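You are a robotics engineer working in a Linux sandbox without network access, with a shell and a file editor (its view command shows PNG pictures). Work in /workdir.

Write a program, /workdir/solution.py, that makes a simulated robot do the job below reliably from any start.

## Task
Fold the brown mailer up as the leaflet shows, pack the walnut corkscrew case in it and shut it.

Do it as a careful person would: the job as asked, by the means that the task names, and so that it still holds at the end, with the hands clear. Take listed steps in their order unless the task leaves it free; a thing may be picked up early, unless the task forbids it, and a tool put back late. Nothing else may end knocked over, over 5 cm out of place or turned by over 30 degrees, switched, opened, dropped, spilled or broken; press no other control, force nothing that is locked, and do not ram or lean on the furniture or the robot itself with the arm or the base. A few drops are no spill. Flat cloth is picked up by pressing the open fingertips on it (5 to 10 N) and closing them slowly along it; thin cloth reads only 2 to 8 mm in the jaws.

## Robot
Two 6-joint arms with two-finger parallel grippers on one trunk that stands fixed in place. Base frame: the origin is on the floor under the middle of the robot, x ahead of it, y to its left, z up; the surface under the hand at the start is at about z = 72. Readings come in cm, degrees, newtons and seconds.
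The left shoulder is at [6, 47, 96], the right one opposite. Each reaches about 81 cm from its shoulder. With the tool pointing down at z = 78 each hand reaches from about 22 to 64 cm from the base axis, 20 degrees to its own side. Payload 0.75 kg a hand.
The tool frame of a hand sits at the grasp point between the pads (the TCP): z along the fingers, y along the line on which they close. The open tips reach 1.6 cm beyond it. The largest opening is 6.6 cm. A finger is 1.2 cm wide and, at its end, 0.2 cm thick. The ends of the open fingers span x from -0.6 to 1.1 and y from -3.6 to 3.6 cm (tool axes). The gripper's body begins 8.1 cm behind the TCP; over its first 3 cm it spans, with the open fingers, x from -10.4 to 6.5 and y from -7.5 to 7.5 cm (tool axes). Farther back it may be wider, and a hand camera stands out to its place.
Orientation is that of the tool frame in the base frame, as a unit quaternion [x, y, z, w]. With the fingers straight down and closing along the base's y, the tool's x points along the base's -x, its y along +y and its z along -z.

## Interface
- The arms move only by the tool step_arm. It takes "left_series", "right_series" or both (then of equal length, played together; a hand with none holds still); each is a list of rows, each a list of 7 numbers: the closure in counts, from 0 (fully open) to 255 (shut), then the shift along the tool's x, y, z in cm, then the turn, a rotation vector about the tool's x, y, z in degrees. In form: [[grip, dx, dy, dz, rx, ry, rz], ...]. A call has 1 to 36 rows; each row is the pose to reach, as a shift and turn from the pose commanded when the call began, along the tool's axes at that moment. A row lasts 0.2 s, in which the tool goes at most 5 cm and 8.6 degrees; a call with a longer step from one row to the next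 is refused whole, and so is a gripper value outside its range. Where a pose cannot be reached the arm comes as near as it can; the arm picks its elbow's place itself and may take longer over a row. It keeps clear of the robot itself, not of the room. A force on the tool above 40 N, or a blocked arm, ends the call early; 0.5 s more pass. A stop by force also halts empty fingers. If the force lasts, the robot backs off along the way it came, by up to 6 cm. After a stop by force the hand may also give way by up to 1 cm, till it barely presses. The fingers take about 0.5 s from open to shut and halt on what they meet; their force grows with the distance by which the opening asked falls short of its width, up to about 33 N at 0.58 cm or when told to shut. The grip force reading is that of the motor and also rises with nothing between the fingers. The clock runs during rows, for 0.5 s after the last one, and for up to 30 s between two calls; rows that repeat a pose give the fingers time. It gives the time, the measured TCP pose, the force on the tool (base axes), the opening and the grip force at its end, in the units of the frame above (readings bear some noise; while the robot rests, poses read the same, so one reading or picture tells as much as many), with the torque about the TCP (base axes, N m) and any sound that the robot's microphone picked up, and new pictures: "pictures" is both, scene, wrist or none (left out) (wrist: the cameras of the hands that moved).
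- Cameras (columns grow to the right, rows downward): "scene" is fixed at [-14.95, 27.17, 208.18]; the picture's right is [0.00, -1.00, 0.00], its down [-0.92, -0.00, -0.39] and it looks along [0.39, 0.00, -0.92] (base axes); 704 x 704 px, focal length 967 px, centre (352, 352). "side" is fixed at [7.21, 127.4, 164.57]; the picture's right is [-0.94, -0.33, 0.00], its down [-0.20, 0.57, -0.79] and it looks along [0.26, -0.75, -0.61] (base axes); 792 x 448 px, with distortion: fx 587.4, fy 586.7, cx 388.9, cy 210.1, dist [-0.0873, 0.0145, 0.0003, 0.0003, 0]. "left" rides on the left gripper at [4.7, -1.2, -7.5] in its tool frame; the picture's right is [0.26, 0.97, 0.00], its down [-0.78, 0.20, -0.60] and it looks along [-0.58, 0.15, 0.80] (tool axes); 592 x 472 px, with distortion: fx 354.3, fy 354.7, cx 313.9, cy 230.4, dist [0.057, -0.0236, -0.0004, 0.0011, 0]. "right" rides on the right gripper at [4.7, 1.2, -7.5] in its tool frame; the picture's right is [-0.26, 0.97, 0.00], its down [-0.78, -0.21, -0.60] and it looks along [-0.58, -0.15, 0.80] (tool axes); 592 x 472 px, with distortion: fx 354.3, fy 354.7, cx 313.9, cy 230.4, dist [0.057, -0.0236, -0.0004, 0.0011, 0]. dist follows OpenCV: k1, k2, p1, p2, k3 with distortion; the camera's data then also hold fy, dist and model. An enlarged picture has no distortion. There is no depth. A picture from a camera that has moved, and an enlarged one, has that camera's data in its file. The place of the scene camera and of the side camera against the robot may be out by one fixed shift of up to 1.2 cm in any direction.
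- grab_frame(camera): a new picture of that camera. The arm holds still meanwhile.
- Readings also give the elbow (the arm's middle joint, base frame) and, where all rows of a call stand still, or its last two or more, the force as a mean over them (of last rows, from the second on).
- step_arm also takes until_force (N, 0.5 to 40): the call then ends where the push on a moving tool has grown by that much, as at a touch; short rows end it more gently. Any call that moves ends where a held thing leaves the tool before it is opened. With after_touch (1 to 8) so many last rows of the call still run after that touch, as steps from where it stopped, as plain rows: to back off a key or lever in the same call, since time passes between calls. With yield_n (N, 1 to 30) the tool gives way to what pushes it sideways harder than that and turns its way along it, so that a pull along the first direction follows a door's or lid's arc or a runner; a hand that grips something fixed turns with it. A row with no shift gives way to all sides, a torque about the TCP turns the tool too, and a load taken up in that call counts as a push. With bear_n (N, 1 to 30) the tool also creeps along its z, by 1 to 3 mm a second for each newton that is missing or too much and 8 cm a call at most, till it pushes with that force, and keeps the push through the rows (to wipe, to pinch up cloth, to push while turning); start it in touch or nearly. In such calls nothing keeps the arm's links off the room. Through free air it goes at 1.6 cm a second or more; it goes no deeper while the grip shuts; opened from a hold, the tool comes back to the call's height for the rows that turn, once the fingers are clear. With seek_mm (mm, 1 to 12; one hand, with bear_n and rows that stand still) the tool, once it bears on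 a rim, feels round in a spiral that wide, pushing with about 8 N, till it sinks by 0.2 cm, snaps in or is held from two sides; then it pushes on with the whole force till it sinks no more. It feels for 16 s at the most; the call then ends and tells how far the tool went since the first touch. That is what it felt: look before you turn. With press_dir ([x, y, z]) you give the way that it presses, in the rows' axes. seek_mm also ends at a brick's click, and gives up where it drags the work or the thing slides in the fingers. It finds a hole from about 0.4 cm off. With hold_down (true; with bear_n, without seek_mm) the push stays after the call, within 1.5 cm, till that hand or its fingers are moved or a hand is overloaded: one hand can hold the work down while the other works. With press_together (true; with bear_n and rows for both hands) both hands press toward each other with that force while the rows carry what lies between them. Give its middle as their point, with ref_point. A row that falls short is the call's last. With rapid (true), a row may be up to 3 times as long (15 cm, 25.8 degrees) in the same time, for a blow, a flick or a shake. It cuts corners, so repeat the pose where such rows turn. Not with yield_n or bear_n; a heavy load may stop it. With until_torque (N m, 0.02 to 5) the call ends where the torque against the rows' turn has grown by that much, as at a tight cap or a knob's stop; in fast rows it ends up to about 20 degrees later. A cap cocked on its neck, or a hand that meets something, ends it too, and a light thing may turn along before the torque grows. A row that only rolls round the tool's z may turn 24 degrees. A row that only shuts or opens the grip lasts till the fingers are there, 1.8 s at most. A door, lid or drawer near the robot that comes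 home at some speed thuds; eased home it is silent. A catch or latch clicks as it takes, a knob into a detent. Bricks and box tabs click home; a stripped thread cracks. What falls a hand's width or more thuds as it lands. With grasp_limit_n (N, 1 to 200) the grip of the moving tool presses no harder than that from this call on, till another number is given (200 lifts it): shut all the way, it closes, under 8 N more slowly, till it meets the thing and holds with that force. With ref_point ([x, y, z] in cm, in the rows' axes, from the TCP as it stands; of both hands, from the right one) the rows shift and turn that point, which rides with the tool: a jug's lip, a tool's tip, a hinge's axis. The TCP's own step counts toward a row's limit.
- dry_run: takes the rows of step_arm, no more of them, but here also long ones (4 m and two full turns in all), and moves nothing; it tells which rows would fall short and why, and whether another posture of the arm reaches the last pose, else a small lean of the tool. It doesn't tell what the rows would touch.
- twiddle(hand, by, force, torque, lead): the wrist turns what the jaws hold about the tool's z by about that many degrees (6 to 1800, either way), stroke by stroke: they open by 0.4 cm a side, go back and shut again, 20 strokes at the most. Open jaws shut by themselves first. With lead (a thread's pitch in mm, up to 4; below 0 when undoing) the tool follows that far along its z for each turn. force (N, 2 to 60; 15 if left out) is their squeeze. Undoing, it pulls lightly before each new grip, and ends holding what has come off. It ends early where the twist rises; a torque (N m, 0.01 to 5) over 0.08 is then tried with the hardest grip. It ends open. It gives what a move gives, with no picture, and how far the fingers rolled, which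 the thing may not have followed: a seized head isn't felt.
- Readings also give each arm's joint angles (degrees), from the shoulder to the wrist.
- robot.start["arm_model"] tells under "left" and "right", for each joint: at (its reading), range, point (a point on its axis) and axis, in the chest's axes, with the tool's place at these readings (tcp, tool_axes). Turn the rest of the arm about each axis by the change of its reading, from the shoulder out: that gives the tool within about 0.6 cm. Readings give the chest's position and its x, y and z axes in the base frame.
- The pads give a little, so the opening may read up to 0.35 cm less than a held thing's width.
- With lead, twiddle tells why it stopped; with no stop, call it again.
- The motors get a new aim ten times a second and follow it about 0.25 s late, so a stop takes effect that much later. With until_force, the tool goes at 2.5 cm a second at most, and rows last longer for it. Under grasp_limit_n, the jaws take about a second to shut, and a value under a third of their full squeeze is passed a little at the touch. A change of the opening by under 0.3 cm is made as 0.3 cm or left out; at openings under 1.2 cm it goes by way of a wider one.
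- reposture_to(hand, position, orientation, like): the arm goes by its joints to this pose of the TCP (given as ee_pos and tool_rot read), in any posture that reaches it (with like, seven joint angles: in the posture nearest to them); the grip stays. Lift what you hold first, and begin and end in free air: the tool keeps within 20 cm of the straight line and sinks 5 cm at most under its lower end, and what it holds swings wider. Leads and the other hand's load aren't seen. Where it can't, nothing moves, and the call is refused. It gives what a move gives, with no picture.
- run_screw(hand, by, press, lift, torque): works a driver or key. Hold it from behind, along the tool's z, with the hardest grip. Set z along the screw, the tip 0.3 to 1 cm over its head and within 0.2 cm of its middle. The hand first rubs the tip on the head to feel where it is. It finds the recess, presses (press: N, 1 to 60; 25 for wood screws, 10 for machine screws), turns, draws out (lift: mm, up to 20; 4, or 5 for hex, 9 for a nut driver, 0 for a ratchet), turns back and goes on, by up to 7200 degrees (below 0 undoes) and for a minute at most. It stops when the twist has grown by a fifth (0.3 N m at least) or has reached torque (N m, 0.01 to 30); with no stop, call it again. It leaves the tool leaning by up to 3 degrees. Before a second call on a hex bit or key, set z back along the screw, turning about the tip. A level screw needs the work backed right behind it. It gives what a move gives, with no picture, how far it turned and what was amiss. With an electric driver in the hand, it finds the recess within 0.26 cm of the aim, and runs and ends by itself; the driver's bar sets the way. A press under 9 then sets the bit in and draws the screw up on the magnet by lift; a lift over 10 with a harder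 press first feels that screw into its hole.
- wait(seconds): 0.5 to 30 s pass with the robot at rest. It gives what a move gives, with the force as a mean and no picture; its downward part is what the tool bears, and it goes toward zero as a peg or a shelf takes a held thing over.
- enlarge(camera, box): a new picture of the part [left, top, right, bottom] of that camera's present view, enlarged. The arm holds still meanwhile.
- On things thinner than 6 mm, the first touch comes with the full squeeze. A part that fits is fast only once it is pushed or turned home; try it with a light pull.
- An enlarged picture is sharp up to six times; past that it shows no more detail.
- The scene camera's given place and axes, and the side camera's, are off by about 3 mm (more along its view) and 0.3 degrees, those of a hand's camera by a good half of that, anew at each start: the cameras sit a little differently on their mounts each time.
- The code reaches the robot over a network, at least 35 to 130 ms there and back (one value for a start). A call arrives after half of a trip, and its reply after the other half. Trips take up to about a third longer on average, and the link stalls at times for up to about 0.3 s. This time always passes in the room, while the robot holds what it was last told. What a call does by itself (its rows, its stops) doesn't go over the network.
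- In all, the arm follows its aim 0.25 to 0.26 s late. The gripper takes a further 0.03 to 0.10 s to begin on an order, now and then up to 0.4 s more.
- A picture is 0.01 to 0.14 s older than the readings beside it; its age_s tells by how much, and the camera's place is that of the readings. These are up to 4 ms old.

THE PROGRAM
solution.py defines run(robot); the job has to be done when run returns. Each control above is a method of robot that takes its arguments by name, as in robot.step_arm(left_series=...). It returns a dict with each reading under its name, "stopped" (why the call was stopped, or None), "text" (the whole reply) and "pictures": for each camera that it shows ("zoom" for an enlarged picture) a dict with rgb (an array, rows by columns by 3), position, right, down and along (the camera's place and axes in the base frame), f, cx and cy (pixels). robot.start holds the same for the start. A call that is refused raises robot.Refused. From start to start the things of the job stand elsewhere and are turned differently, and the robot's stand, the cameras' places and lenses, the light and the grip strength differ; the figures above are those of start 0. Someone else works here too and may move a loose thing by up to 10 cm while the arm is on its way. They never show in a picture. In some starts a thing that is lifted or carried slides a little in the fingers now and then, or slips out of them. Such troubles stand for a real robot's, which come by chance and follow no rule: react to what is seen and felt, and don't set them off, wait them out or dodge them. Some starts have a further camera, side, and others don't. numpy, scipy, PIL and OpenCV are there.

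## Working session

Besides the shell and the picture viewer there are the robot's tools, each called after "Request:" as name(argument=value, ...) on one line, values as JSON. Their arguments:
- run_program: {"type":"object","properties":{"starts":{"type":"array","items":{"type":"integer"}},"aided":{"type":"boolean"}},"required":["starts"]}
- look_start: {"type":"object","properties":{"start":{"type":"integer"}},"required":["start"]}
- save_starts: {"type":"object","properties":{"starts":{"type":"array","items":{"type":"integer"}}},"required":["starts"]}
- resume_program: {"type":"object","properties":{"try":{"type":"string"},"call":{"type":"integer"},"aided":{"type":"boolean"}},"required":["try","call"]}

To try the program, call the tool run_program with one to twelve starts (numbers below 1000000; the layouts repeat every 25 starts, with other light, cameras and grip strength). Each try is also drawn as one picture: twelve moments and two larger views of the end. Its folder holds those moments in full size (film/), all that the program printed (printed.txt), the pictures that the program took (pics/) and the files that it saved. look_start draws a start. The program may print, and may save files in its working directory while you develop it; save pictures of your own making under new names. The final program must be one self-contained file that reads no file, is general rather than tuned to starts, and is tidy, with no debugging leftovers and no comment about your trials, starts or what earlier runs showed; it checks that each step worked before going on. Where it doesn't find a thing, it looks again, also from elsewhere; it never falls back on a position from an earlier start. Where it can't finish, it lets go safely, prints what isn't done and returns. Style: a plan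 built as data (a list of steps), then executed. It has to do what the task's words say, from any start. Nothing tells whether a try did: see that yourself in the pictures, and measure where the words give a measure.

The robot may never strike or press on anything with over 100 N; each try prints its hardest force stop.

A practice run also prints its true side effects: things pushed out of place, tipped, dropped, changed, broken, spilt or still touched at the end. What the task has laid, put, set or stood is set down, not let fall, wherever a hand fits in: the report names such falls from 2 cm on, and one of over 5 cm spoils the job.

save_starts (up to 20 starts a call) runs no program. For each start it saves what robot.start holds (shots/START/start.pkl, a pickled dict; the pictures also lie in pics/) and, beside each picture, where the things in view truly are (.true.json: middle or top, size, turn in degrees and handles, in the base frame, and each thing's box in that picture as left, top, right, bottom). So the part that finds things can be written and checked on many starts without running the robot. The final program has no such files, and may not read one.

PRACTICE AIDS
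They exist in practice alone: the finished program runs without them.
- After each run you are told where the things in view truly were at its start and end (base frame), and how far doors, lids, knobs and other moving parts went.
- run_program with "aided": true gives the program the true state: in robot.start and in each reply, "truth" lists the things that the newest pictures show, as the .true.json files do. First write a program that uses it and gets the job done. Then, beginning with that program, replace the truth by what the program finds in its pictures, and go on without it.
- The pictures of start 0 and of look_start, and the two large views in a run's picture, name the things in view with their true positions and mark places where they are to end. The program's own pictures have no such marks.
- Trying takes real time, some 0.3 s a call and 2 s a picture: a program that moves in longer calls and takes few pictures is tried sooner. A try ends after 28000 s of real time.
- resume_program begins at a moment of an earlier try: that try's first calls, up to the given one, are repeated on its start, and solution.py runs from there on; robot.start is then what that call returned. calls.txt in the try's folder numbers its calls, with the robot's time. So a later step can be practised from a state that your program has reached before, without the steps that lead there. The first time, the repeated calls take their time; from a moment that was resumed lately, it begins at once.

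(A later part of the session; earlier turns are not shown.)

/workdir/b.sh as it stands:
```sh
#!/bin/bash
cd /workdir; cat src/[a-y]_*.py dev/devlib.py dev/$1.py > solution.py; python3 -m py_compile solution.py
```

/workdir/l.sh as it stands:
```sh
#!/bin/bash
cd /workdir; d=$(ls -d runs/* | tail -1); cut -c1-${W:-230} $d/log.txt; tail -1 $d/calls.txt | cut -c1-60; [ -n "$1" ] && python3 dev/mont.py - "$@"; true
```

```bash
cd /workdir && cat src/f_job.py dev/devlib.py dev/e8.py
```

```text
# ---------------------------------------------------------------- folding
# Poses are written for the right hand in the mailer's frame; the left hand takes their mirror images.

OPEN = 6.6      # largest opening of the jaws


def counts(gap):
    return 255 * (1 - np.asarray(gap) / OPEN)


def tips(point, R, y=0.0, x=0.25):
    """Tool pose that puts a spot of the fingers' ends at a point."""
    return pose(np.asarray(point, float) - R @ [x, y, 1.6], R)


def back_off(T, by):
    return T @ pose((0, 0, -by))


def raised(T, by):
    return pose((0, 0, by)) @ T


def turn_about(T, point, vec):
    R = rot(vec)
    return pose(np.asarray(point) - R @ point, R) @ T


def other(hand):
    return HANDS[hand == "left"]


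class Job:
    slow = False
    def __init__(self, rig, eyes):
        self.rig, self.eyes = rig, eyes
        self.box = None
        self.angles = {name: 0.0 for name in PANELS}

    def world(self, hand, T):
        return self.box @ (T if hand == "right" else MIRROR_X @ T @ MIRROR_Y)

    def here(self, hand):
        T = inv(self.box) @ self.rig.arms[hand].true()
        return T if hand == "right" else MIRROR_X @ T @ MIRROR_Y

    def go(self, hand, way, speed=12.0, gap=None, **options):
        way = way if isinstance(way, list) else [way]
        grips = None if gap is None else {hand: counts(gap)}
        return self.rig.move({hand: [self.world(hand, T) for T in way]}, speed, grips=grips, **options)

    def swing(self, hand, T, gap=None):
        return self.rig.swing({hand: self.world(hand, T)}, None if gap is None else {hand: counts(gap)})

    def jaws(self, hand, gap, rows=2, **options):
        return self.rig.rest(hand, rows, counts(gap), **options)

    def press(self, hand, x, y=0.0, lean=12, depth=0.8, heading=180, roll=180):
        """Hold the mailer down with the open fingertips."""
        T = tips((x, y, CARD), aim(heading, lean, roll), x=0.25 + 0.55 * cos(radians(roll)))
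        self.swing(hand, back_off(T, 6), OPEN)
        self.go(hand, raised(T, 0.6), 8, free=True)
        self.go(hand, raised(T, -depth), 3)

    def lift_off(self, hand):
        T = self.here(hand)
        self.go(hand, [raised(T, 0.8), back_off(raised(T, 0.8), 6)], 8, free=True)

    def poke(self, hand, point):
        """Pose in the base frame of the shut fingertips at a point, leaning no more than the reach needs."""
        arm = self.rig.arms[hand]
        ray = (point - arm.shoulder) * [1, 1, 0]
        lean = degrees(np.arcsin(np.clip((np.linalg.norm(ray) - 55) / 21.6, 0, 0.75)))
        return tips(point, rot(lean * np.cross(unit(ray), [0, 0, 1])) @ aim(0, 0))

    def drag(self, goal, spots):
        """Slide the flat blank to a pose under fingertips that press on it."""
        rig = self.rig
        far = max(np.linalg.norm(apply(goal, (*p, 0)) - apply(self.box, (*p, 0))) for p in spots.values())
        poses = [blend(self.box, goal, s) for s in np.linspace(0, 1, int(far / 1.2) + 2)]
        ways = {h: [self.poke(h, apply(B, (*p, CARD))) for B in poses] for h, p in spots.items()}
        rig.swing({h: raised(w[0], 6) for h, w in ways.items()}, {h: 255 for h in ways})
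        rig.move({h: raised(w[0], 0.6) for h, w in ways.items()}, 8, free=True)
        rig.move({h: [raised(T, -0.4) for T in w] for h, w in ways.items()}, 7)
        behind = {h: pose((w[-1][:3, 3] - rig.arms[h].true()[:3, 3]) * [1, 1, 0]) for h, w in ways.items()}
        rig.move({h: behind[h] @ raised(w[-1], -0.4) for h, w in ways.items()}, 4)
        rig.move({h: [raised(rig.arms[h].true(), z) for z in (-0.2, 1, 6)] for h in ways}, 7)
        self.box = goal

    def loaded(self, hand, T, point, force):
        """The pose to ask for so that a point of the tool, held where it is at T, pushes with a force."""
        flip = np.diag([SIDE[hand], 1, 1])
        axes = self.box[:3, :3] @ flip
        give = self.rig.arms[hand].give(self.world(hand, T), apply(self.box, flip @ point))
        return pose(axes.T @ give @ axes @ force) @ T

    def lift(self, hand, edge, heading, hinge, axis, to, lean=0.0, roll=-90, tilt=None, push=3.0, short=0.15, skew=0):
        """Catch a flap's edge with one fingertip, and carry it up round a crease."""
        side = -np.sign(roll)
        R = aim(heading + skew, 10, roll)
        outward = np.sign(R[0, 0]) * (lean != 0)
        R, x = R @ rot_y(-outward * lean), 0.25 + 0.55 * outward
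        inward = rot_z(heading)[:, 0]
        edge, hinge, axis = np.r_[edge, 0.0], np.r_[hinge, CARD / 2], np.r_[axis, 0.0]
        T = tips(edge - 0.45 * inward, R, side * OPEN / 2, x)
        self.swing(hand, raised(T, 7), OPEN)
        self.go(hand, raised(T, 0.6), 8, free=True)
        self.go(hand, raised(T, -0.3), 3)
        self.note("down", hand, side * OPEN / 2)
        gap = 4.2
        radial = unit(np.cross(axis, np.cross(edge - hinge, axis)))
        last = R if tilt is None else aim(heading + skew, tilt, roll)
        way = []
        for a in np.linspace(0, to, int(to / 8) + 1):
            p = hinge + rot(a * axis) @ (edge - short * radial - hinge)
            U = tips(p, blend(pose(R=R), pose(R=last), (a / to) ** 2)[:3, :3], side * gap / 2, x)
            way.append(self.loaded(hand, U, p, push * rot(a * axis) @ inward))
        self.jaws(hand, [OPEN, gap], 4)
        self.note("closed", hand, side * gap / 2)
        self.go(hand, raised(way[0], -0.1), 1.5)
        self.note("pushed", hand, side * gap / 2)
        if self.slow: wsnap(self.rig, hand, f"{heading}_", [.25, side * gap / 2, 1.6], 100)
        if self.slow:
            for k, T in enumerate(way[1:6]):
                self.go(hand, T, 6); self.note(f"k{k}", hand, side * gap / 2)
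                if k < 3: wsnap(self.rig, hand, f"{heading}_{k}", [.25, side * gap / 2, 1.6], 100)
            way = way[5:]
        self.go(hand, way[1:], 6)
        self.note("lifted", hand, side * gap / 2)
        self.go(hand, pose(3 * rot(to * axis) @ radial) @ way[-1], 8, free=True)

    def note(self, tag, hand):
        pass


import pickle, time, os
np.set_printoptions(precision=2, suppress=True, linewidth=200)
LOG=[]
def say(*a):
    LOG.append(' '.join(str(x) for x in a))
    open('log.txt','a').write(LOG[-1]+'\n')
SHORT={'brown mailer '+k:v for k,v in {'front wall':'F','back wall':'B','lid':'lid','tuck flap':'tuck','left front ear':'lfe','right front ear':'rfe','left back ear':'lbe','right back ear':'rbe','left outer wall':'lo','left wall top':'lt','left inner wall':'li','right outer wall':'ro','right wall top':'rt','right inner wall':'ri','left lid wing':'lw','right lid wing':'rw'}.items()}
def angles(reply,least=1):
    T=reply.get('truth') or []
    m=[t for t in T if t['name']=='brown mailer']
    return ' '.join(f"{SHORT[t['name']]}={t['now']:.0f}" for t in sorted(T,key=lambda t:t['name']) if t['name'] in SHORT and abs(t['now'])>=least)+(f" @{m[0]['centre']} {m[0]['yaw']} t{m[0].get('tilt')}" if m else '')
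def snap(rig,eyes,name,centre,half=16,cams=('scene','side')):
    for cam in cams:
        c=rig.robot.start['pictures'][cam] if cam in rig.robot.start.get('pictures',{}) else CAMS[cam]
        v=View(c); uv=v.project(np.array(centre,float)); r=v.f[0]*half/np.linalg.norm(centre-v.pose[:3,3]); W,H=v.size; rx=r*W/H
        u=np.clip(uv[0],rx,W-rx); w=np.clip(uv[1],r,H-r)
        rep=rig.robot.enlarge(camera=cam,box=[int(u-rx),int(w-r),int(u+rx),int(w+r)])
        cv2.imwrite(f'{name}_{cam}.png',rep['pictures']['zoom']['rgb'][:,:,::-1])
    return rep
CAMS={}
def save_state(name,rig,eyes,**kw):
    st=dict(arms=rig.arms,camera=eyes.camera,cams={k:dict(v) for k,v in (rig.robot.start['pictures'] if not CAMS else CAMS).items()},kw=kw)
    st['arms']={h:dict(a.__dict__) for h,a in rig.arms.items()}
    pickle.dump(st,open(name+'.pkl','wb'))
    say('saved',name,'t',rig.reply['time'])
def load_state(path,robot):
    st=pickle.load(open(path,'rb')); CAMS.update(st['cams'])
    rig=Rig.__new__(Rig); rig.robot=robot; rig.reply=robot.start; rig.arms={}
    for h,d in st['arms'].items():
        a=Arm.__new__(Arm); a.lag=np.array([0.15, 0.75, 0.3, 0.35, 0.3, 0.3]); a.sag=np.array([0, 0.25, -0.1, 0, 0.1, 0]); a.__dict__.update(d); rig.arms[h]=a
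        if path<'/workdir/runs/019': a.lag=np.array([0.11, 0.65, 0.43, 0.16, 0.23, 0.16]); a.sag=np.array([0, 0.03, -0.04, 0, 0.08, 0])
    eyes=Eyes.__new__(Eyes); eyes.rig=rig; eyes.robot=robot; eyes.scene=View(CAMS['scene']); eyes.camera=st['camera']; eyes.sights={h:[] for h in HANDS}
    return rig,eyes,st['kw']
TIP=np.array([0.25,0,1.6])
def tip(p,R,off=TIP): return pose(np.asarray(p,float)-R@off,R)
def wsnap(rig,h,name,off,half=70):
    """enlarged wrist picture round a tool point"""
    sg=-SIDE[h]
    right=np.array([.26*sg,.97,0]); down=np.array([-.78,.2*sg,-.6]); along=np.array([-.58,.15*sg,.8]); d=np.array(off)-[4.7,-1.2*sg,-7.5]
    u=354*(d@right)/(d@along)+314; v=354*(d@down)/(d@along)+230
    u=np.clip(u,half*1.25,592-half*1.25); v=np.clip(v,half,472-half)
    r=rig.robot.enlarge(camera=h,box=[int(u-half*1.25),int(v-half),int(u+half*1.25),int(v+half)])
    cv2.imwrite(f'{name}_w.png',r['pictures']['zoom']['rgb'][:,:,::-1]); return r
NAMES={'front wall':'front','back wall':'back','lid':'lid','tuck flap':'tuck'}
for h in HANDS:
    for a,b in (('front ear','front ear'),('back ear','back ear'),('outer wall','outer'),('wall top','top'),('inner wall','inner'),('lid wing','wing')): NAMES[f'{h} {a}']=f'{h} {b}'
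def truth_box(reply):
    T={t['name']:t for t in reply.get('truth') or []}
    P=[];Q=[]
    ang={NAMES[k[13:]]:t['now'] for k,t in T.items() if k[13:] in NAMES}
    if 'brown mailer' not in T: return None,ang
    m=T['brown mailer']; return flat(*m['centre'][:2],m['yaw']),ang
class DevJob(Job):
    D=np.eye(4); n=0
    def note(self,tag,hand='right',y=0):
        a=self.rig.arms[hand]; T=inv(self.box)@a.true(); G=inv(self.box)@a.true_at(a.goal)
        txt=self.rig.reply['text']; i=txt.find('time:')
        say(f"{self.rig.reply['time']:.0f}s",tag,hand[0],'tip',apply(T,[.25,y,1.6]),'miss',apply(T,TIP)-apply(G,TIP),'gap',a.gap,'F',np.round(self.box[:3,:3].T@a.force),angles(self.rig.reply),self.rig.reply['stopped'] or '',self.rig.reply.get('sound') or '')
    def truth(self,pic=True):
        if pic: r=self.rig.robot.grab_frame(camera='scene')
        else: r=self.rig.reply
        B,ang=truth_box(r); self.angles.update(ang)
        if B is not None: self.box=pose(self.D[:3,3])@B
    def snap(self,name,c=(0,0,5),half=16,cams=('side',)):
        self.n+=1; snap(self.rig,self.eyes,f'{self.n:02d}{name}',apply(self.box,c),half,cams)
    def save(self,name):
        self.rig.take(self.rig.robot.wait(seconds=0.5))
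        save_state(name,self.rig,self.eyes,**{k:v for k,v in self.__dict__.items() if k not in('rig','eyes')})
def load_job(path,robot):
    rig,eyes,kw=load_state('/workdir/runs/'+path+'.pkl',robot); j=DevJob(rig,eyes); j.__dict__.update(kw); j.n=0; return j
def spy(rig):
    play=rig.play; data=[]
    def f(paths,*a,**k):
        ok=play(paths,*a,**k)
        odd=[l for l in rig.reply['text'].split('\n') if l.strip() and not l.startswith(('time:','left_','right_','chest ','left joints','right joints','truth'))]
        if odd: say('   TXT',' | '.join(odd)[:400])
        for h in paths:
            arm=rig.arms[h]; data.append((h,arm.q.copy(),arm.lead(arm.goal),arm.force.copy(),np.array(rig.reply[h+'_torque']),arm.shoulder,ok))
        pickle.dump(data,open('spy.pkl','wb')); return ok
    rig.play=f
def run(robot):
    j=load_job('017_start2/s2',robot); rig=j.rig; spy(rig); j.truth(); j.slow=True
    j.press('left',0,13,depth=.9,heading=90,lean=8,roll=0); j.note('press','left'); j.truth()
    j.lift('right',(3.5,-9.95),90,(0,-5.15),(-1,0),100,roll=90,push=4); j.note('off')
    j.truth(); say(j.angles['front'])
    j.swing('right',pose((16,5,18),aim(150,10)))
    j.lift_off('left'); j.press('left',7,0); j.note('press','left'); j.truth()
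    j.lift('right',(9.2,18.78),-110,(0,5.15),(1,0),85,lean=33,roll=90,tilt=-20,short=.3,push=2.5,skew=-12); j.note('off')
    j.truth(); j.note('end')
    j.save('s3')
```

```bash
cd /workdir && cat src/d_see.py src/e_eyes.py dev/e7.py dev/fake.py dev/mont.py
```

```text
# ---------------------------------------------------------------- pictures

class View:
    """A picture with its camera."""

    def __init__(self, picture):
        self.rgb = np.asarray(picture["rgb"])
        self.f = np.array([picture["f"], picture.get("fy", picture["f"])])
        self.centre = np.array([picture["cx"], picture["cy"]]) - 0.5
        self.dist = picture.get("dist")
        axes = np.stack([picture["right"], picture["down"], picture["along"]], 1)
        self.pose = pose(picture["position"], Rotation.from_matrix(axes).as_matrix())
        self.size = np.array(self.rgb.shape[1::-1])
        image = cv2.GaussianBlur(self.rgb.astype(np.float32), (0, 0), 0.8)
        self.light = image.mean(2)
        self.warm = np.log((image[..., 0] + 6) / (image[..., 1] + 6))

    def project(self, points, camera=None):
        c = apply(inv(self.pose if camera is None else camera), points)
        depth = np.maximum(c[..., 2], 0.3 * np.linalg.norm(c, axis=-1))
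        x, y = c[..., 0] / depth, c[..., 1] / depth
        if self.dist is not None:
            k1, k2, p1, p2, k3 = self.dist
            r = np.minimum(x * x + y * y, 2.0)
            g = 1 + r * (k1 + r * (k2 + r * k3))
            x, y = x * g + 2 * p1 * x * y + p2 * (r + 2 * x * x), y * g + p1 * (r + 2 * y * y) + 2 * p2 * x * y
        return np.stack([x, y], -1) * self.f + self.centre

    def inside(self, uv, margin=3):
        return np.all((uv > margin) & (uv < self.size - margin), -1)

    @staticmethod
    def at(image, uv):
        return map_coordinates(image, [uv[..., 1], uv[..., 0]], order=1, mode="nearest")


HALF_OUTLINE = [
    (0, -8.88), (0.55, -9.0), (0.9, -9.35), (1.07, -9.95), (8.6, -9.95), (8.6, -9.78), (10.75, -9.65), (13.28, -8.2),
    (13.28, -5.87), (12.9, -5.48), (13.72, -5.33), (13.72, -4.93), (14.3, -4.9), (18.97, -4.62), (18.97, -1),
    (19.25, -0.8), (19.25, 0.8), (18.97, 1), (18.97, 4.62), (14.3, 4.9), (13.72, 4.93), (13.72, 5.33), (12.9, 5.48),
    (13.28, 5.87), (13.28, 8.2), (10.75, 9.65), (8.6, 9.78), (8.6, 9.95), (7.8, 10), (7.8, 10.2), (8.4, 10.35),
    (9.2, 10.8), (10, 11.7), (10.8, 13), (11.63, 14.45), (11.63, 17.9), (7.8, 19.3), (7.8, 20), (7.27, 20),
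    (7.27, 22.1), (7.1, 22.95), (6.68, 23.56), (6.05, 24), (5.2, 24.15), (0, 24.15)]
OUTLINE = np.array(HALF_OUTLINE + [(-x, y) for x, y in HALF_OUTLINE[-2:0:-1]])
SLOTS = [np.array([(x - 0.235, -1.08), (x - 0.235, 1.08), (x + 0.235, 1.08), (x + 0.235, -1.08)]) for x in (-8.2, 8.2)]


def edge_points(polygons, height, step=0.3):
    """Points along the longer edges of polygons, with their outward normals."""
    points, normals = [], []
    for corners in polygons:
        for a, b in zip(corners, np.roll(corners, -1, 0)):
            length = np.linalg.norm(b - a)
            n = int(length / step) if length > 0.7 else 0
            for k in range(n):
                points.append([*(a + (b - a) * (k + 0.5) / n), height])
                normals.append([(b - a)[1] / length, (a - b)[0] / length, 0])
    return np.array(points), np.array(normals)


BLANK_EDGE = edge_points([OUTLINE] + SLOTS, CARD)


def plan_view(view, height, scale):
    """Pixels of a grid of table places, with the grid's first corner."""
    corner = np.array([5.0, -45.0])
    x, y = np.meshgrid(np.arange(0, 80, 1 / scale), np.arange(0, 105, 1 / scale))
    uv = view.project(np.stack([x + corner[0], y + corner[1], np.full_like(x, height)], -1))
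    return uv, corner


def table_tone(warm, light):
    """The commonest tone among the greenest parts: that of the table."""
    tones = warm[light > 0.6 * np.median(light)]
    tones = tones[tones < np.percentile(tones, 10) + 0.08]
    return np.median(tones)


def search_blank(view):
    """Rough pose of the flat blank, and how well its outline matches."""
    scale = 2
    uv, corner = plan_view(view, TABLE + CARD, scale)
    seen = view.inside(uv)
    warm, light = view.at(view.warm, uv), view.at(view.light, uv)
    tone = warm - table_tone(warm[seen], light[seen])
    score = ((tone > 0.27) & (tone < 0.65)).astype(np.float32) - (tone < 0.07) * (light > 0.7 * np.median(light[seen]))
    score = cv2.copyMakeBorder((score * seen).astype(np.float32), 60, 60, 60, 60, cv2.BORDER_CONSTANT)
    best = (-1, None)
    for yaw in range(0, 360, 3):
        inner = np.zeros((121, 121), np.uint8)
        cv2.fillPoly(inner, [np.int32((OUTLINE @ rot_z(yaw)[:2, :2].T * scale + 60) * 16)], 1, shift=4)
        ring = cv2.dilate(inner, np.ones((9, 9), np.uint8)) - inner
        shape = (inner / inner.sum() - ring / ring.sum()).astype(np.float32) / 2
        _, top, _, where = cv2.minMaxLoc(cv2.matchTemplate(score, shape, cv2.TM_CCORR))
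        if top > best[0]:
            best = (top, flat(*(corner + np.array(where) / scale), yaw))
    return best[1], best[0]


def find_edges(view, camera, points, normals, reach):
    """Where the board truly ends near each model point: the points used, their pixels and the edges' normals."""
    uv = view.project(points, camera)
    along = view.project(points + 0.02 * np.cross([0, 0, 1], normals), camera) - uv
    across = along[:, ::-1] * [1, -1] / (np.linalg.norm(along, axis=1)[:, None] + 1e-9)
    across *= np.sign(((view.project(points + 0.02 * normals, camera) - uv) * across).sum(1))[:, None]
    rays = points - camera[:3, 3]
    use = np.flatnonzero(view.inside(uv) & (rays @ camera[:3, 2] > 0.6 * np.linalg.norm(rays, axis=1)))
    if len(use) < 10:
        return use[:0], uv[:0], across[:0]
    steps = np.arange(-reach - 5, reach + 5.1, 0.5)
    line = uv[use, None] + steps[None, :, None] * across[use, None]
    warm, light = view.at(view.warm, line), view.at(view.light, line)
    red = np.maximum(warm - np.percentile(warm, 5) - 0.15, 0) * light
    fall = red[:, 8:-12] - red[:, 12:-8]
    fall = fall * (warm[:, :-20] - warm[:, 20:] > 0.2) * (light[:, 20:] > 0.45 * light[:, :-20])
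    k = np.clip(fall.argmax(1), 1, fall.shape[1] - 2)
    a, b, c = (fall[np.arange(len(k)), k + i] for i in (-1, 0, 1))
    offset = steps[10:-10][k] + 0.6 + 0.25 * np.clip((a - c) / np.minimum(a - 2 * b + c, -1e-6), -1, 1)
    good = b > 0.06 * np.median(light[:, :-20])
    return use[good], (uv[use] + offset[:, None] * across[use])[good], across[use][good]


def fit_outline(view, camera_of, spread, reaches):
    """Fit the parameters of a camera pose in the blank's frame to the blank's outline."""
    points, normals = BLANK_EDGE
    x, found = np.zeros(len(spread)), None
    for reach in reaches:
        use, uv, across = found = find_edges(view, camera_of(x), points, normals, reach)
        if len(use) < 25:
            return None

        def misfit(x):
            return np.r_[((view.project(points[use], camera_of(x)) - uv) * across).sum(1), x / spread]

        fit = least_squares(misfit, x, loss="cauchy", f_scale=max(0.7, reach / 5))
        x, close = fit.x, np.abs(fit.fun[:len(use)]) < 1.2
    return x, (points[found[0][close]], found[1][close], found[2][close])


# ---------------------------------------------------------------- looking and calibrating

class Eyes:
    """Finds things with the scene camera and calibrates the arms against the flat blank."""

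    def __init__(self, rig):
        self.rig, self.robot = rig, rig.robot
        self.scene = View(rig.robot.start["pictures"]["scene"])
        self.camera = self.scene.pose       # the scene camera's pose, corrected once the blank is measured
        self.sights = {h: [] for h in HANDS}

    def grab(self):
        view = View(self.robot.grab_frame(camera="scene")["pictures"]["scene"])
        view.pose = self.camera
        return view

    def zoom(self, points):
        """An enlarged picture of the part of the scene that holds these points."""
        uv = self.scene.project(points, self.camera)
        middle, half = (uv.max(0) + uv.min(0)) / 2, (uv.max(0) - uv.min(0)).max() / 2 + 8
        half = min(max(half, self.scene.size.min() / 12), self.scene.size.min() / 2)
        middle = np.clip(middle, half, self.scene.size - half)
        box = [int(v) for v in (*(middle - half), *(middle + half))]
        view = View(self.robot.enlarge(camera="scene", box=box)["pictures"]["zoom"])
        view.pose = self.camera
        return view

    def find_blank(self, first=False):
        """Pose of the flat blank."""
        rough, match = search_blank(self.grab())
        if match < 0.5:
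            raise Failed("the flat mailer is not in sight")
        view = self.zoom(apply(rough, np.c_[OUTLINE, np.zeros(len(OUTLINE))]))

        def placed(x):
            return rough @ pose((x[0], x[1], 0), rot_z(x[2]))

        def camera(x):
            return pose(x[3] * view.pose[:3, 2]) @ view.pose if first else view.pose

        fit = fit_outline(view, lambda x: inv(placed(x)) @ camera(x), np.array([2, 2, 5, 1.0]), (20, 8, 4, 2))
        if fit is None:
            raise Failed("the mailer's outline is not clear")
        self.camera = camera(fit[0])
        return placed(fit[0])

    def sight(self, hand, blank):
        """Take a picture of the blank from the hand and add it to the arm's calibration."""
        arm = self.rig.arms[hand]
        view = View(self.robot.grab_frame(camera=hand)["pictures"][hand])
        mount = inv(arm.read) @ view.pose
        guess = inv(blank) @ arm.true() @ mount @ nudge(arm.mount)
        if len(self.sights[hand]) < 2:
            guess = self.line_up(view, guess)
        fit = fit_outline(view, lambda x: guess @ nudge(x), np.array([1, 1, 1, 3, 3, 3.0]), (30, 15, 7, 3, 2))
        if fit is None or len(fit[1][0]) < 60:
            return False
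        points, uv, across = fit[1]
        self.sights[hand].append((view, arm.q, arm.read, mount, apply(blank, points), uv, across))
        self.calibrate(hand)
        return True

    @staticmethod
    def line_up(view, camera):
        """Turn a badly known camera till the blank's outline lies between board and table."""
        points, normals = BLANK_EDGE[0][:-14:3], BLANK_EDGE[1][:-14:3]
        tone = view.warm - table_tone(view.warm[::4, ::4], view.light[::4, ::4])
        score = ((tone > 0.25) * 1.0 - (tone < 0.1)) * (view.light > 0.45 * np.percentile(view.light, 80))

        def match(C):
            inner, outer = view.project(points - 0.6 * normals, C), view.project(points + 0.6 * normals, C)
            seen = view.inside(inner) & view.inside(outer)
            return (view.at(score, inner[seen]) - view.at(score, outer[seen])).sum()

        steps = np.arange(-9, 9.1, 1.5)
        return max((camera @ pose(R=rot([a, b, c])) for a in steps for b in steps for c in (-5, -2.5, 0, 2.5, 5)), key=match)

    def calibrate(self, hand):
        arm = self.rig.arms[hand]
        spread = np.array([1, 1, 1, 3, 3, 3, 1, 1, 0.6, 0.15, 0.15, 0.15, 0.2, 0.2, 0.2])

        def misfit(x):
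            arm.offset, arm.shift, arm.mount = x[:6], x[6:9], x[9:15]
            out = [x[:15] / spread, x[15:] / np.tile([0.04, 0.04, 0.04, 0.12, 0.12, 0.12], len(self.sights[hand]))]
            for own, (view, q, read, mount, points, uv, across) in zip(x[15:].reshape(-1, 6), self.sights[hand]):
                camera = arm.true_at(q, read) @ mount @ nudge(arm.mount) @ nudge(own)
                out.append(((view.project(points, camera) - uv) * across).sum(1) / 1.5)
            return np.concatenate(out)

        start = np.r_[arm.offset, arm.shift, arm.mount, np.zeros(6 * len(self.sights[hand]))]
        fit = least_squares(misfit, start, max_nfev=8)
        misfit(fit.x)
        self.residual = fit.x[15:].reshape(-1, 6)


def survey_poses(arm, blank):
    """Poses from which the hand's camera sees the blank, with the wrist turned various ways."""
    middle = apply(blank, [0, 4, 0])
    ray = middle - arm.shoulder
    heading = degrees(atan2(ray[1], ray[0]))
    poses = []
    for back, height, lean, roll in ((12, 21, 0, 0), (8, 16, 10, 55), (7, 12, 25, 0), (8, 16, 10, -55), (6, 19, -12, 0)):
        R = aim(heading, lean, roll)
        for nearer in range(0, 24, 3):
            T = pose(middle + back * unit(R[:, 0] * [1, 1, 0]) - nearer * unit(ray * [1, 1, 0]) + [0, 0, height], R)
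            T[0, 3] = max(T[0, 3], 25)
            if arm.solve(pose(2 * unit(ray)) @ T, arm.q) is not None:
                poses.append(T)
                break
    return poses


def parked(hand):
    return pose((29, -SIDE[hand] * 33, TABLE + 32), aim(SIDE[hand] * 31, 0))


def run(robot):
    rig=Rig(robot); eyes=Eyes(rig); j=DevJob(rig,eyes)
    rig.swing({h:parked(h) for h in HANDS})
    B=eyes.find_blank(first=True); say(B[:3,3],yaw_of(B))
    for h in HANDS:
        arm=rig.arms[h]
        for T in survey_poses(arm,B):
            rig.swing({h:T}); ok=eyes.sight(h,B)
        say(h,arm.offset,arm.shift)
        rig.swing({h:parked(h)})
    j.box=B; Bt,_=truth_box(robot.grab_frame(camera='scene')); j.D=pose(B[:3,3]-Bt[:3,3]); say('D',j.D[:3,3],yaw_of(Bt))
    for h in ('right','left'):
        j.press(h,2,0); j.note('press',h); say(rig.reply['text'])
        low=apply(j.here(h),[-.3,0,1.6])[2]; say('low',low); rig.arms[h].shift[2]-=low-CARD+0.05
        if h=='left':
            G=flat(33,7,-90); T=rig.arms[h].true_at(rig.arms[h].goal)
            rig.move({h:G@inv(B)@T},speed=6); j.box=G; j.note('slid',h)
        j.lift_off(h); rig.swing({h:parked(h)})
    j.box=eyes.find_blank(); say(j.box[:3,3],yaw_of(j.box))
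    j.save('s1')
"""offline kinematic run of solution.py from a saved state"""
import sys,pickle,numpy as np,os
sys.path.insert(0,'/workdir'); os.chdir('/tmp')
import solution as S
from solution import *
def cloud():
    P=[]
    def box(x0,x1,y0,y1,z0,z1,d=1.0):
        g=np.stack(np.meshgrid(*[np.linspace(a,b,max(2,int((b-a)/d)+1)) for a,b in((x0,x1),(y0,y1),(z0,z1))]),-1).reshape(-1,3); P.append(g)
    box(-3,3.5,-7.5,7.5,-11,-8.1); box(-4,4,-4,4,-20,-11,2); box(-11.5,-3,-2.8,2.8,-14,-8.5,1.4); box(3,6.5,-3,3,-10,-6.5)
    return np.vstack(P)
BODY=cloud()
def fingers(gap):
    P=[]
    for d in np.arange(0,9.7,.8):
        for sx in(-1,1):
            for sy in(-1,1):
                for t in(0,1): P.append((.25+sx*min(.55+.26*d,2.5),sy*(gap/2+t*min(.2+.36*d,2.8)),1.6-d))
    return np.array(P)
class Fake:
    start={}; Refused=Exception
    def __getattr__(s,n): return lambda **k: dict(time=0,text='',stopped=None,pictures={},truth=[])
from scipy.spatial import cKDTree
W=dict(hh=99,low=99,plat=99,q5=99,dq=0)
def play(rig,paths,grips=None,free=False,**o):
    n=max(len(p) for p in paths.values())
    for i in range(n):
        for h,p in paths.items():
            a=rig.arms[h]; q=p[min(i,len(p)-1)]; W['dq']=max(W['dq'],np.abs(q-a.goal).max()); a.goal=a.q=q; a.read=a.forward(q)
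            if grips and h in grips: r=np.atleast_1d(grips[h]); a.grip=np.interp((i+1)/n,np.linspace(0,1,len(r)),r); a.gap=6.6*(1-a.grip/255)
            b=apply(a.true(),BODY); W['low']=min(W['low'],b[:,2].min()-72); W['q5']=min(W['q5'],abs(q[4]))
            W['plat']=min(W['plat'],np.hypot(np.maximum(b[:,0]-15,0),np.maximum(b[:,2]-88,0)).min())
        C=[apply(a.true(),np.vstack([BODY,fingers(a.gap)])) for a in rig.arms.values()]
        W['hh']=min(W['hh'],cKDTree(C[0]).query(C[1])[0].min())
    rig.reply=dict(time=0,text='',stopped=None); return True
S.Rig.play=play; S.Rig.take=lambda s,r:r
def note(self,tag,hand='right',*a,**k):
    print(tag,hand[0],'q',np.round(self.rig.arms[hand].goal),{k:round(float(v),1) for k,v in W.items()}); W.update(hh=99,low=99,plat=99,q5=99,dq=0)
S.DevJob.note=note; S.DevJob.snap=S.DevJob.save=S.DevJob.truth=lambda *a,**k:None; S.spy=lambda r:None; S.say=lambda *a:None; S.wsnap=lambda *a,**k:None
try: S.run(Fake())
except Failed as e: print('FAILED',e); import traceback; traceback.print_exc(limit=-4)
import sys,glob,cv2,numpy as np
d=sorted(glob.glob('/workdir/runs/*'))[-1] if sys.argv[1]=='-' else '/workdir/runs/'+sys.argv[1]
fs=sorted(f for p in sys.argv[4:] for f in glob.glob(d+'/'+p)); cols=int(sys.argv[2]); W=int(sys.argv[3]); ims=[]
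for f in fs:
    im=cv2.imread(f); im=cv2.resize(im,(W,int(im.shape[0]*W/im.shape[1])),interpolation=cv2.INTER_AREA)
    im=(255*(im/255.)**0.75).astype(np.uint8)
    cv2.putText(im,f.split('/')[-1][:-4],(4,16),0,.5,(0,255,255),1); ims.append(im)
H=max(i.shape[0] for i in ims); ims=[np.pad(i,((0,H-i.shape[0]),(0,0),(0,0))) for i in ims]
while len(ims)%cols: ims.append(0*ims[0])
cv2.imwrite('/workdir/v/a.png',np.vstack([np.hstack(ims[i:i+cols]) for i in range(0,len(ims),cols)]))
```

```bash
cd /workdir && sed -i 's/pose((16,5,18),aim(150,10))/pose((21,3,18),aim(150,10))/' dev/e8.py && ./b.sh e8 && python3 dev/fake.py 2>&1 | tail -40
```

```text
press l q [46. 63. 51. -9. 64. 43.] {'hh': 30.1, 'low': 6.6, 'plat': 23.9, 'q5': 63.7, 'dq': 6.4}
down r q [ 70.  51.  73.  -9.  52. 164.] {'hh': 6.3, 'low': 7.7, 'plat': 3.3, 'q5': 52.2, 'dq': 9.0}
closed r q [ 70.  51.  73.  -9.  52. 164.] {'hh': 7.3, 'low': 7.7, 'plat': 3.3, 'q5': 52.2, 'dq': 0.0}
pushed r q [ 68.  51.  73.  -9.  52. 163.] {'hh': 5.9, 'low': 7.8, 'plat': 3.6, 'q5': 52.2, 'dq': 0.3}
k0 r q [ 68.  50.  73.  -9.  53. 163.] {'hh': 6.1, 'low': 8.6, 'plat': 4.7, 'q5': 52.8, 'dq': 0.9}
k1 r q [ 68.  49.  73.  -9.  53. 162.] {'hh': 6.3, 'low': 9.2, 'plat': 4.8, 'q5': 53.4, 'dq': 0.7}
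k2 r q [ 68.  49.  73.  -9.  54. 162.] {'hh': 6.4, 'low': 9.7, 'plat': 4.9, 'q5': 54.0, 'dq': 0.6}
k3 r q [ 68.  48.  73.  -9.  55. 162.] {'hh': 6.6, 'low': 10.3, 'plat': 5.0, 'q5': 54.6, 'dq': 0.6}
k4 r q [ 67.  48.  72.  -9.  55. 161.] {'hh': 6.7, 'low': 10.7, 'plat': 5.2, 'q5': 55.3, 'dq': 0.7}
lifted r q [ 65.  49.  67.  -8.  59. 158.] {'hh': 4.7, 'low': 11.2, 'plat': 5.5, 'q5': 56.0, 'dq': 1.1}
off r q [ 65.  47.  65.  -8.  63. 157.] {'hh': 4.0, 'low': 13.5, 'plat': 7.8, 'q5': 61.0, 'dq': 1.9}
press l q [ 46.  37. 105.  14.  32. 117.] {'hh': 1.6, 'low': 7.1, 'plat': 8.6, 'q5': 32.2, 'dq': 8.5}
down r q [ 39.  60.  60.  37.  35. -42.] {'hh': 11.7, 'low': 3.4, 'plat': 18.9, 'q5': 34.9, 'dq': 6.0}
closed r q [ 39.  60.  60.  37.  35. -42.] {'hh': 11.7, 'low': 3.4, 'plat': 27.1, 'q5': 34.9, 'dq': 0.0}
pushed r q [ 40.  59.  62.  37.  33. -42.] {'hh': 10.6, 'low': 3.2, 'plat': 26.2, 'q5': 33.5, 'dq': 0.5}
k0 r q [ 40.  57.  63.  35.  35. -40.] {'hh': 10.7, 'low': 4.2, 'plat': 26.0, 'q5': 34.1, 'dq': 1.4}
k1 r q [ 41.  54.  64.  31.  36. -36.] {'hh': 10.7, 'low': 6.3, 'plat': 25.6, 'q5': 35.4, 'dq': 1.9}
k2 r q [ 42.  51.  65.  26.  38. -31.] {'hh': 10.6, 'low': 8.4, 'plat': 24.8, 'q5': 37.0, 'dq': 2.6}
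k3 r q [ 43.  49.  65.  20.  40. -25.] {'hh': 10.5, 'low': 10.5, 'plat': 23.9, 'q5': 39.0, 'dq': 3.2}
k4 r q [ 45.  47.  65.  13.  44. -19.] {'hh': 10.2, 'low': 12.6, 'plat': 22.7, 'q5': 41.8, 'dq': 3.6}
lifted r q [ 61.  51.  49. -18.  80.   5.] {'hh': 1.8, 'low': 14.5, 'plat': 14.4, 'q5': 45.7, 'dq': 5.1}
off r q [ 61.  50.  45. -18.  84.   3.] {'hh': 2.4, 'low': 20.3, 'plat': 15.0, 'q5': 81.9, 'dq': 2.4}
end r q [ 61.  50.  45. -18.  84.   3.] {'hh': 99.0, 'low': 99.0, 'plat': 99.0, 'q5': 99.0, 'dq': 0.0}
```

View /workdir/start0/pics/000_scene.png

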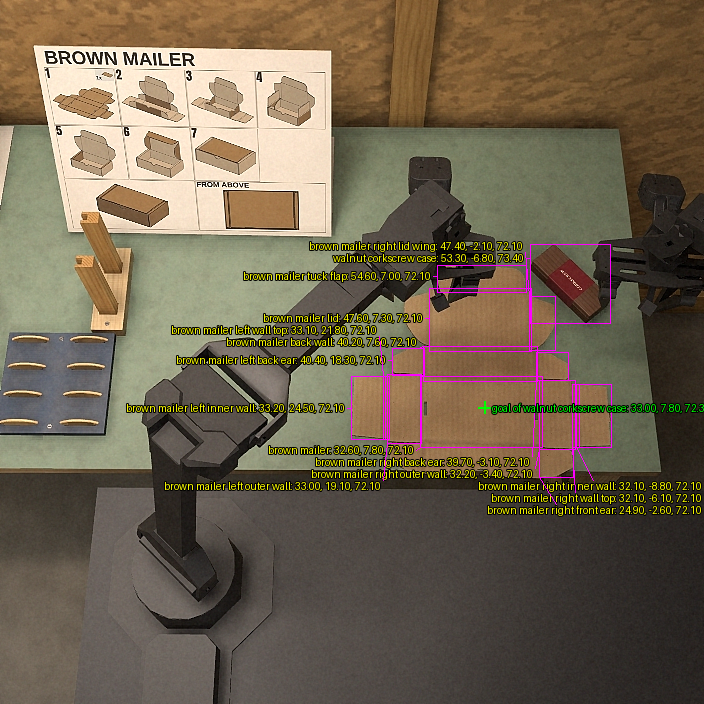

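Request:
resume_program(try="017_start2", call=49, aided=true)

```text
start 2: the program ran to its end; ended at 133 s after 46 calls; force stops 0; side effects: mailer is still touched; picture: runs/020_start2/film.png
truly, at the start (base frame, cm): brown mailer middle [29.2, 1.5, 72.1], turned -78.0 degrees; walnut corkscrew case middle [58.2, -10.7, 73.4], turned 57.0 degrees; brown mailer inside top [29.6, 1.6, 72.3], turned -78.0 degrees; brown mailer right inner wall middle [32.7, -14.8, 72.1], turned to 0.0 degrees (shut 90.0, open 0.0); brown mailer right wall top middle [32.1, -12.2, 72.1], turned to 0.0 degrees (shut 90.0, open 0.0); brown mailer left lid wing middle [42.0, 13.9, 72.1], turned to 0.0 degrees (shut 90.0, open 0.0); brown mailer left back ear middle [34.2, 13.5, 72.1], turned to 0.0 degrees (shut 90.0, open 0.0); brown mailer right outer wall middle [31.6, -9.5, 72.1], turned to -0.0 degrees (shut 90.0, open 0.0); brown mailer right back ear middle [38.7, -7.4, 72.1], turned to 0.0 degrees (shut 90.0, open 0.0); brown mailer lid middle [43.8, 4.6, 72.1], turned to -0.0 degrees (shut 90.0, open 0.0); brown mailer back wall middle [36.6, 3.1, 72.1], turned to -0.0 degrees (shut 90.0, open 0.0); brown mailer tuck flap middle [50.7, 6.1, 72.1], turned to 0.0 degrees (shut 90.0, open 0.0); brown mailer left outer wall middle [26.9, 12.5, 72.1], turned to -0.0 degrees (shut 90.0, open 0.0); brown mailer right front ear middle [24.2, -10.5, 72.1], turned to -0.0 degrees (shut 90.0, open 0.0); brown mailer right lid wing middle [45.9, -4.5, 72.1], turned to 0.0 degrees (shut 90.0, open 0.0); brown mailer left wall top middle [26.3, 15.2, 72.1], turned to -0.0 degrees (shut 90.0, open 0.0)
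truly, at the end (base frame, cm): brown mailer middle [36.4, 6.5, 72.1], turned -89.0 degrees; walnut corkscrew case middle [58.2, -10.7, 73.4], turned 57.0 degrees; brown mailer inside top [36.8, 6.5, 72.3], turned -89.0 degrees; brown mailer left outer wall middle [36.3, 17.7, 72.2], turned to 0.2 degrees (shut 90.0, open 0.0); brown mailer left wall top middle [36.2, 20.5, 72.2], turned to 0.3 degrees (shut 90.0, open 0.0); brown mailer left back ear middle [43.7, 17.3, 72.2], turned to 0.2 degrees (shut 90.0, open 0.0); brown mailer left front ear middle [28.9, 17.1, 72.2], turned to 0.0 degrees (shut 90.0, open 0.0); brown mailer left inner wall middle [36.2, 23.1, 72.2], turned to -0.0 degrees (shut 90.0, open 0.0); brown mailer back wall middle [44.0, 6.6, 72.2], turned to 0.1 degrees (shut 90.0, open 0.0); brown mailer front wall middle [28.9, 6.4, 72.2], turned to 0.5 degrees (shut 90.0, open 0.0); brown mailer left lid wing middle [51.4, 16.1, 72.2], turned to 1.4 degrees (shut 90.0, open 0.0); brown mailer lid middle [51.4, 6.7, 72.2], turned to -0.1 degrees (shut 90.0, open 0.0); brown mailer right back ear middle [44.0, -4.1, 72.2], turned to 0.3 degrees (shut 90.0, open 0.0); brown mailer right outer wall middle [36.6, -4.8, 72.2], turned to 0.1 degrees (shut 90.0, open 0.0); brown mailer right wall top middle [36.6, -7.5, 72.2], turned to 0.4 degrees (shut 90.0, open 0.0); brown mailer right front ear middle [29.2, -4.3, 72.2], turned to 0.1 degrees (shut 90.0, open 0.0)
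truly, parts that move: brown mailer right inner wall turns from 90 (shut) to 0 (open) degrees: 0 at the start, 0 to 0 on the way, 0 at the end; brown mailer right wall top turns from 90 (shut) to 0 (open) degrees: 0 at the start, 0 to 0.5 on the way, 0.4 at the end; brown mailer left lid wing turns from 90 (shut) to 0 (open) degrees: 0 at the start, 0 to 1.5 on the way, 1.4 at the end; brown mailer left back ear turns from 90 (shut) to 0 (open) degrees: 0 at the start, 0 to 0.2 on the way, 0.2 at the end; brown mailer right outer wall turns from 90 (shut) to 0 (open) degrees: -0 at the start, -0.3 to 0.2 on the way, 0.1 at the end; brown mailer right back ear turns from 90 (shut) to 0 (open) degrees: 0 at the start, 0 to 0.3 on the way, 0.3 at the end; brown mailer lid turns from 90 (shut) to 0 (open) degrees: -0 at the start, -0.1 to 11.6 on the way, -0.1 at the end; brown mailer back wall turns from 90 (shut) to 0 (open) degrees: -0 at the start, -0.1 to 10.9 on the way, 0.1 at the end
```

```bash
cd /workdir && ./l.sh 4 330 '*_w.png'
```

```text
83s press l tip [ 0.28 13.86  0.4 ] miss [0.28 0.32 0.92] gap 6.6 F [-8. -7. 11.]  @[34.8, 6.3, 72.2] -88.0 t0  
90s down r tip [  3.52 -10.35   0.03] miss [-0.01  0.05  0.34] gap 6.59 F [15. -6. 11.]  @[34.8, 6.3, 72.2] -88.0 t0  
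91s closed r tip [ 3.18 -9.66  0.04] miss [-0.35 -0.44  0.13] gap 4.21 F [14. -7.  6.]  @[35.1, 6.4, 72.2] -89.0 t0  
93s pushed r tip [ 3.13 -9.2   0.18] miss [-0.95 -1.36  0.12] gap 4.25 F [-1. -4. -0.]  @[35.5, 6.5, 72.2] -88.0 t0  
94s k0 r tip [ 3.55 -8.92  0.63] miss [-0.57 -1.07 -0.15] gap 4.24 F [-17.   3. -10.] lid=1 @[35.7, 6.3, 72.4] -87.0 t2  
95s k1 r tip [ 3.67 -8.81  1.16] miss [-0.47 -1.01 -0.21] gap 4.22 F [-16.   4.  -8.] B=2 lid=2 @[35.8, 6.3, 72.6] -87.0 t4  
96s k2 r tip [ 3.86 -8.71  1.74] miss [-0.29 -1.01 -0.19] gap 4.22 F [-8.  1. -8.] B=2 lid=3 @[35.8, 6.2, 72.9] -86.0 t5  
97s k3 r tip [ 3.98 -8.6   2.21] miss [-0.2  -1.06 -0.26] gap 4.24 F [ 2. -4. -8.] B=3 lid=4 @[35.9, 6.1, 73.1] -86.0 t7  
98s k4 r tip [ 3.96 -8.57  2.58] miss [-0.21 -1.23 -0.37] gap 4.24 F [ 1. -4. -8.] B=4 lid=4 @[35.9, 6.1, 73.3] -86.0 t8  
100s lifted r tip [ 2.65 -7.72  4.15] miss [-1.06 -2.7  -0.09] gap 4.3 F [ 18. -16.   4.] B=6 F=2 lid=6 @[36.6, 7.1, 73.9] -88.0 t13  
101s off r tip [ 2.67 -4.6   7.4 ] miss [-0.96 -2.08 -0.14] gap 4.27 F [ 1. -6. -6.] B=11 F=3 lid=12 @[37.0, 7.1, 75.1] -88.0 t22  
3.3
114s press l tip [-6.27  0.13  0.36] miss [0.19 0.13 0.74] gap 6.6 F [-11.  -9.  20.]  @[36.5, 6.9, 72.1] -87.0 t0  
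118s down r tip [ 9.03 19.84  0.27] miss [0.03 0.35 0.28] gap 6.58 F [ 12. -16.   6.]  @[36.6, 6.8, 72.1] -87.0 t0  
120s closed r tip [ 8.62 19.17  0.53] miss [0.24 0.68 0.32] gap 4.19 F [ 5. -6.  5.]  @[36.5, 6.7, 72.1] -88.0 t0  
122s pushed r tip [ 8.9  18.97  0.28] miss [1.13 1.46 0.24] gap 4.22 F [-12.  24. -10.]  @[36.5, 6.6, 72.1] -88.0 t0  
123s k0 r tip [ 9.11 18.74  2.09] miss [1.3  1.38 0.03] gap 4.23 F [-10.  21. -10.] B=5 lid=4 @[36.4, 6.6, 72.1] -89.0 t0  
124s k1 r tip [ 8.37 17.61  3.96] miss [0.54 0.65 0.06] gap 4.18 F [-13.  19.  -9.] lw=2 @[36.4, 6.6, 72.1] -89.0 t0  
125s k2 r tip [ 7.85 16.3   5.66] miss [-0.02 -0.01 -0.02] gap 4.18 F [-12.  15.  -7.] lw=2 @[36.4, 6.5, 72.1] -89.0 t0  
126s k3 r tip [ 7.88 15.32  7.33] miss [-0.06 -0.08 -0.02] gap 4.18 F [-15.  19.  -6.] lw=2 @[36.4, 6.5, 72.1] -89.0 t0  
127s k4 r tip [ 7.93 14.22  8.82] miss [-0.07 -0.05 -0.04] gap 4.18 F [-14.  16.  -6.] lw=1 @[36.4, 6.5, 72.1] -89.0 t0  
130s lifted r tip [ 8.1   6.07 13.03] miss [-0.21 -0.14  0.09] gap 4.18 F [ 20. -13.   0.] lw=1 @[36.4, 6.5, 72.1] -89.0 t0  
131s off r tip [ 7.1   4.75 15.69] miss [-0.19 -0.07  0.47] gap 4.18 F [ 17. -12.  -2.] lw=1 @[36.4, 6.5, 72.1] -89.0 t0  
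131s end r tip [ 6.53  5.1  15.69] miss [-0.19 -0.08  0.47] gap 4.18 F [ 18. -12.  -2.] lw=1 @[36.4, 6.5, 72.1] -89.0 t0  
saved s3 t 132.5
95 132.5 s wait
```

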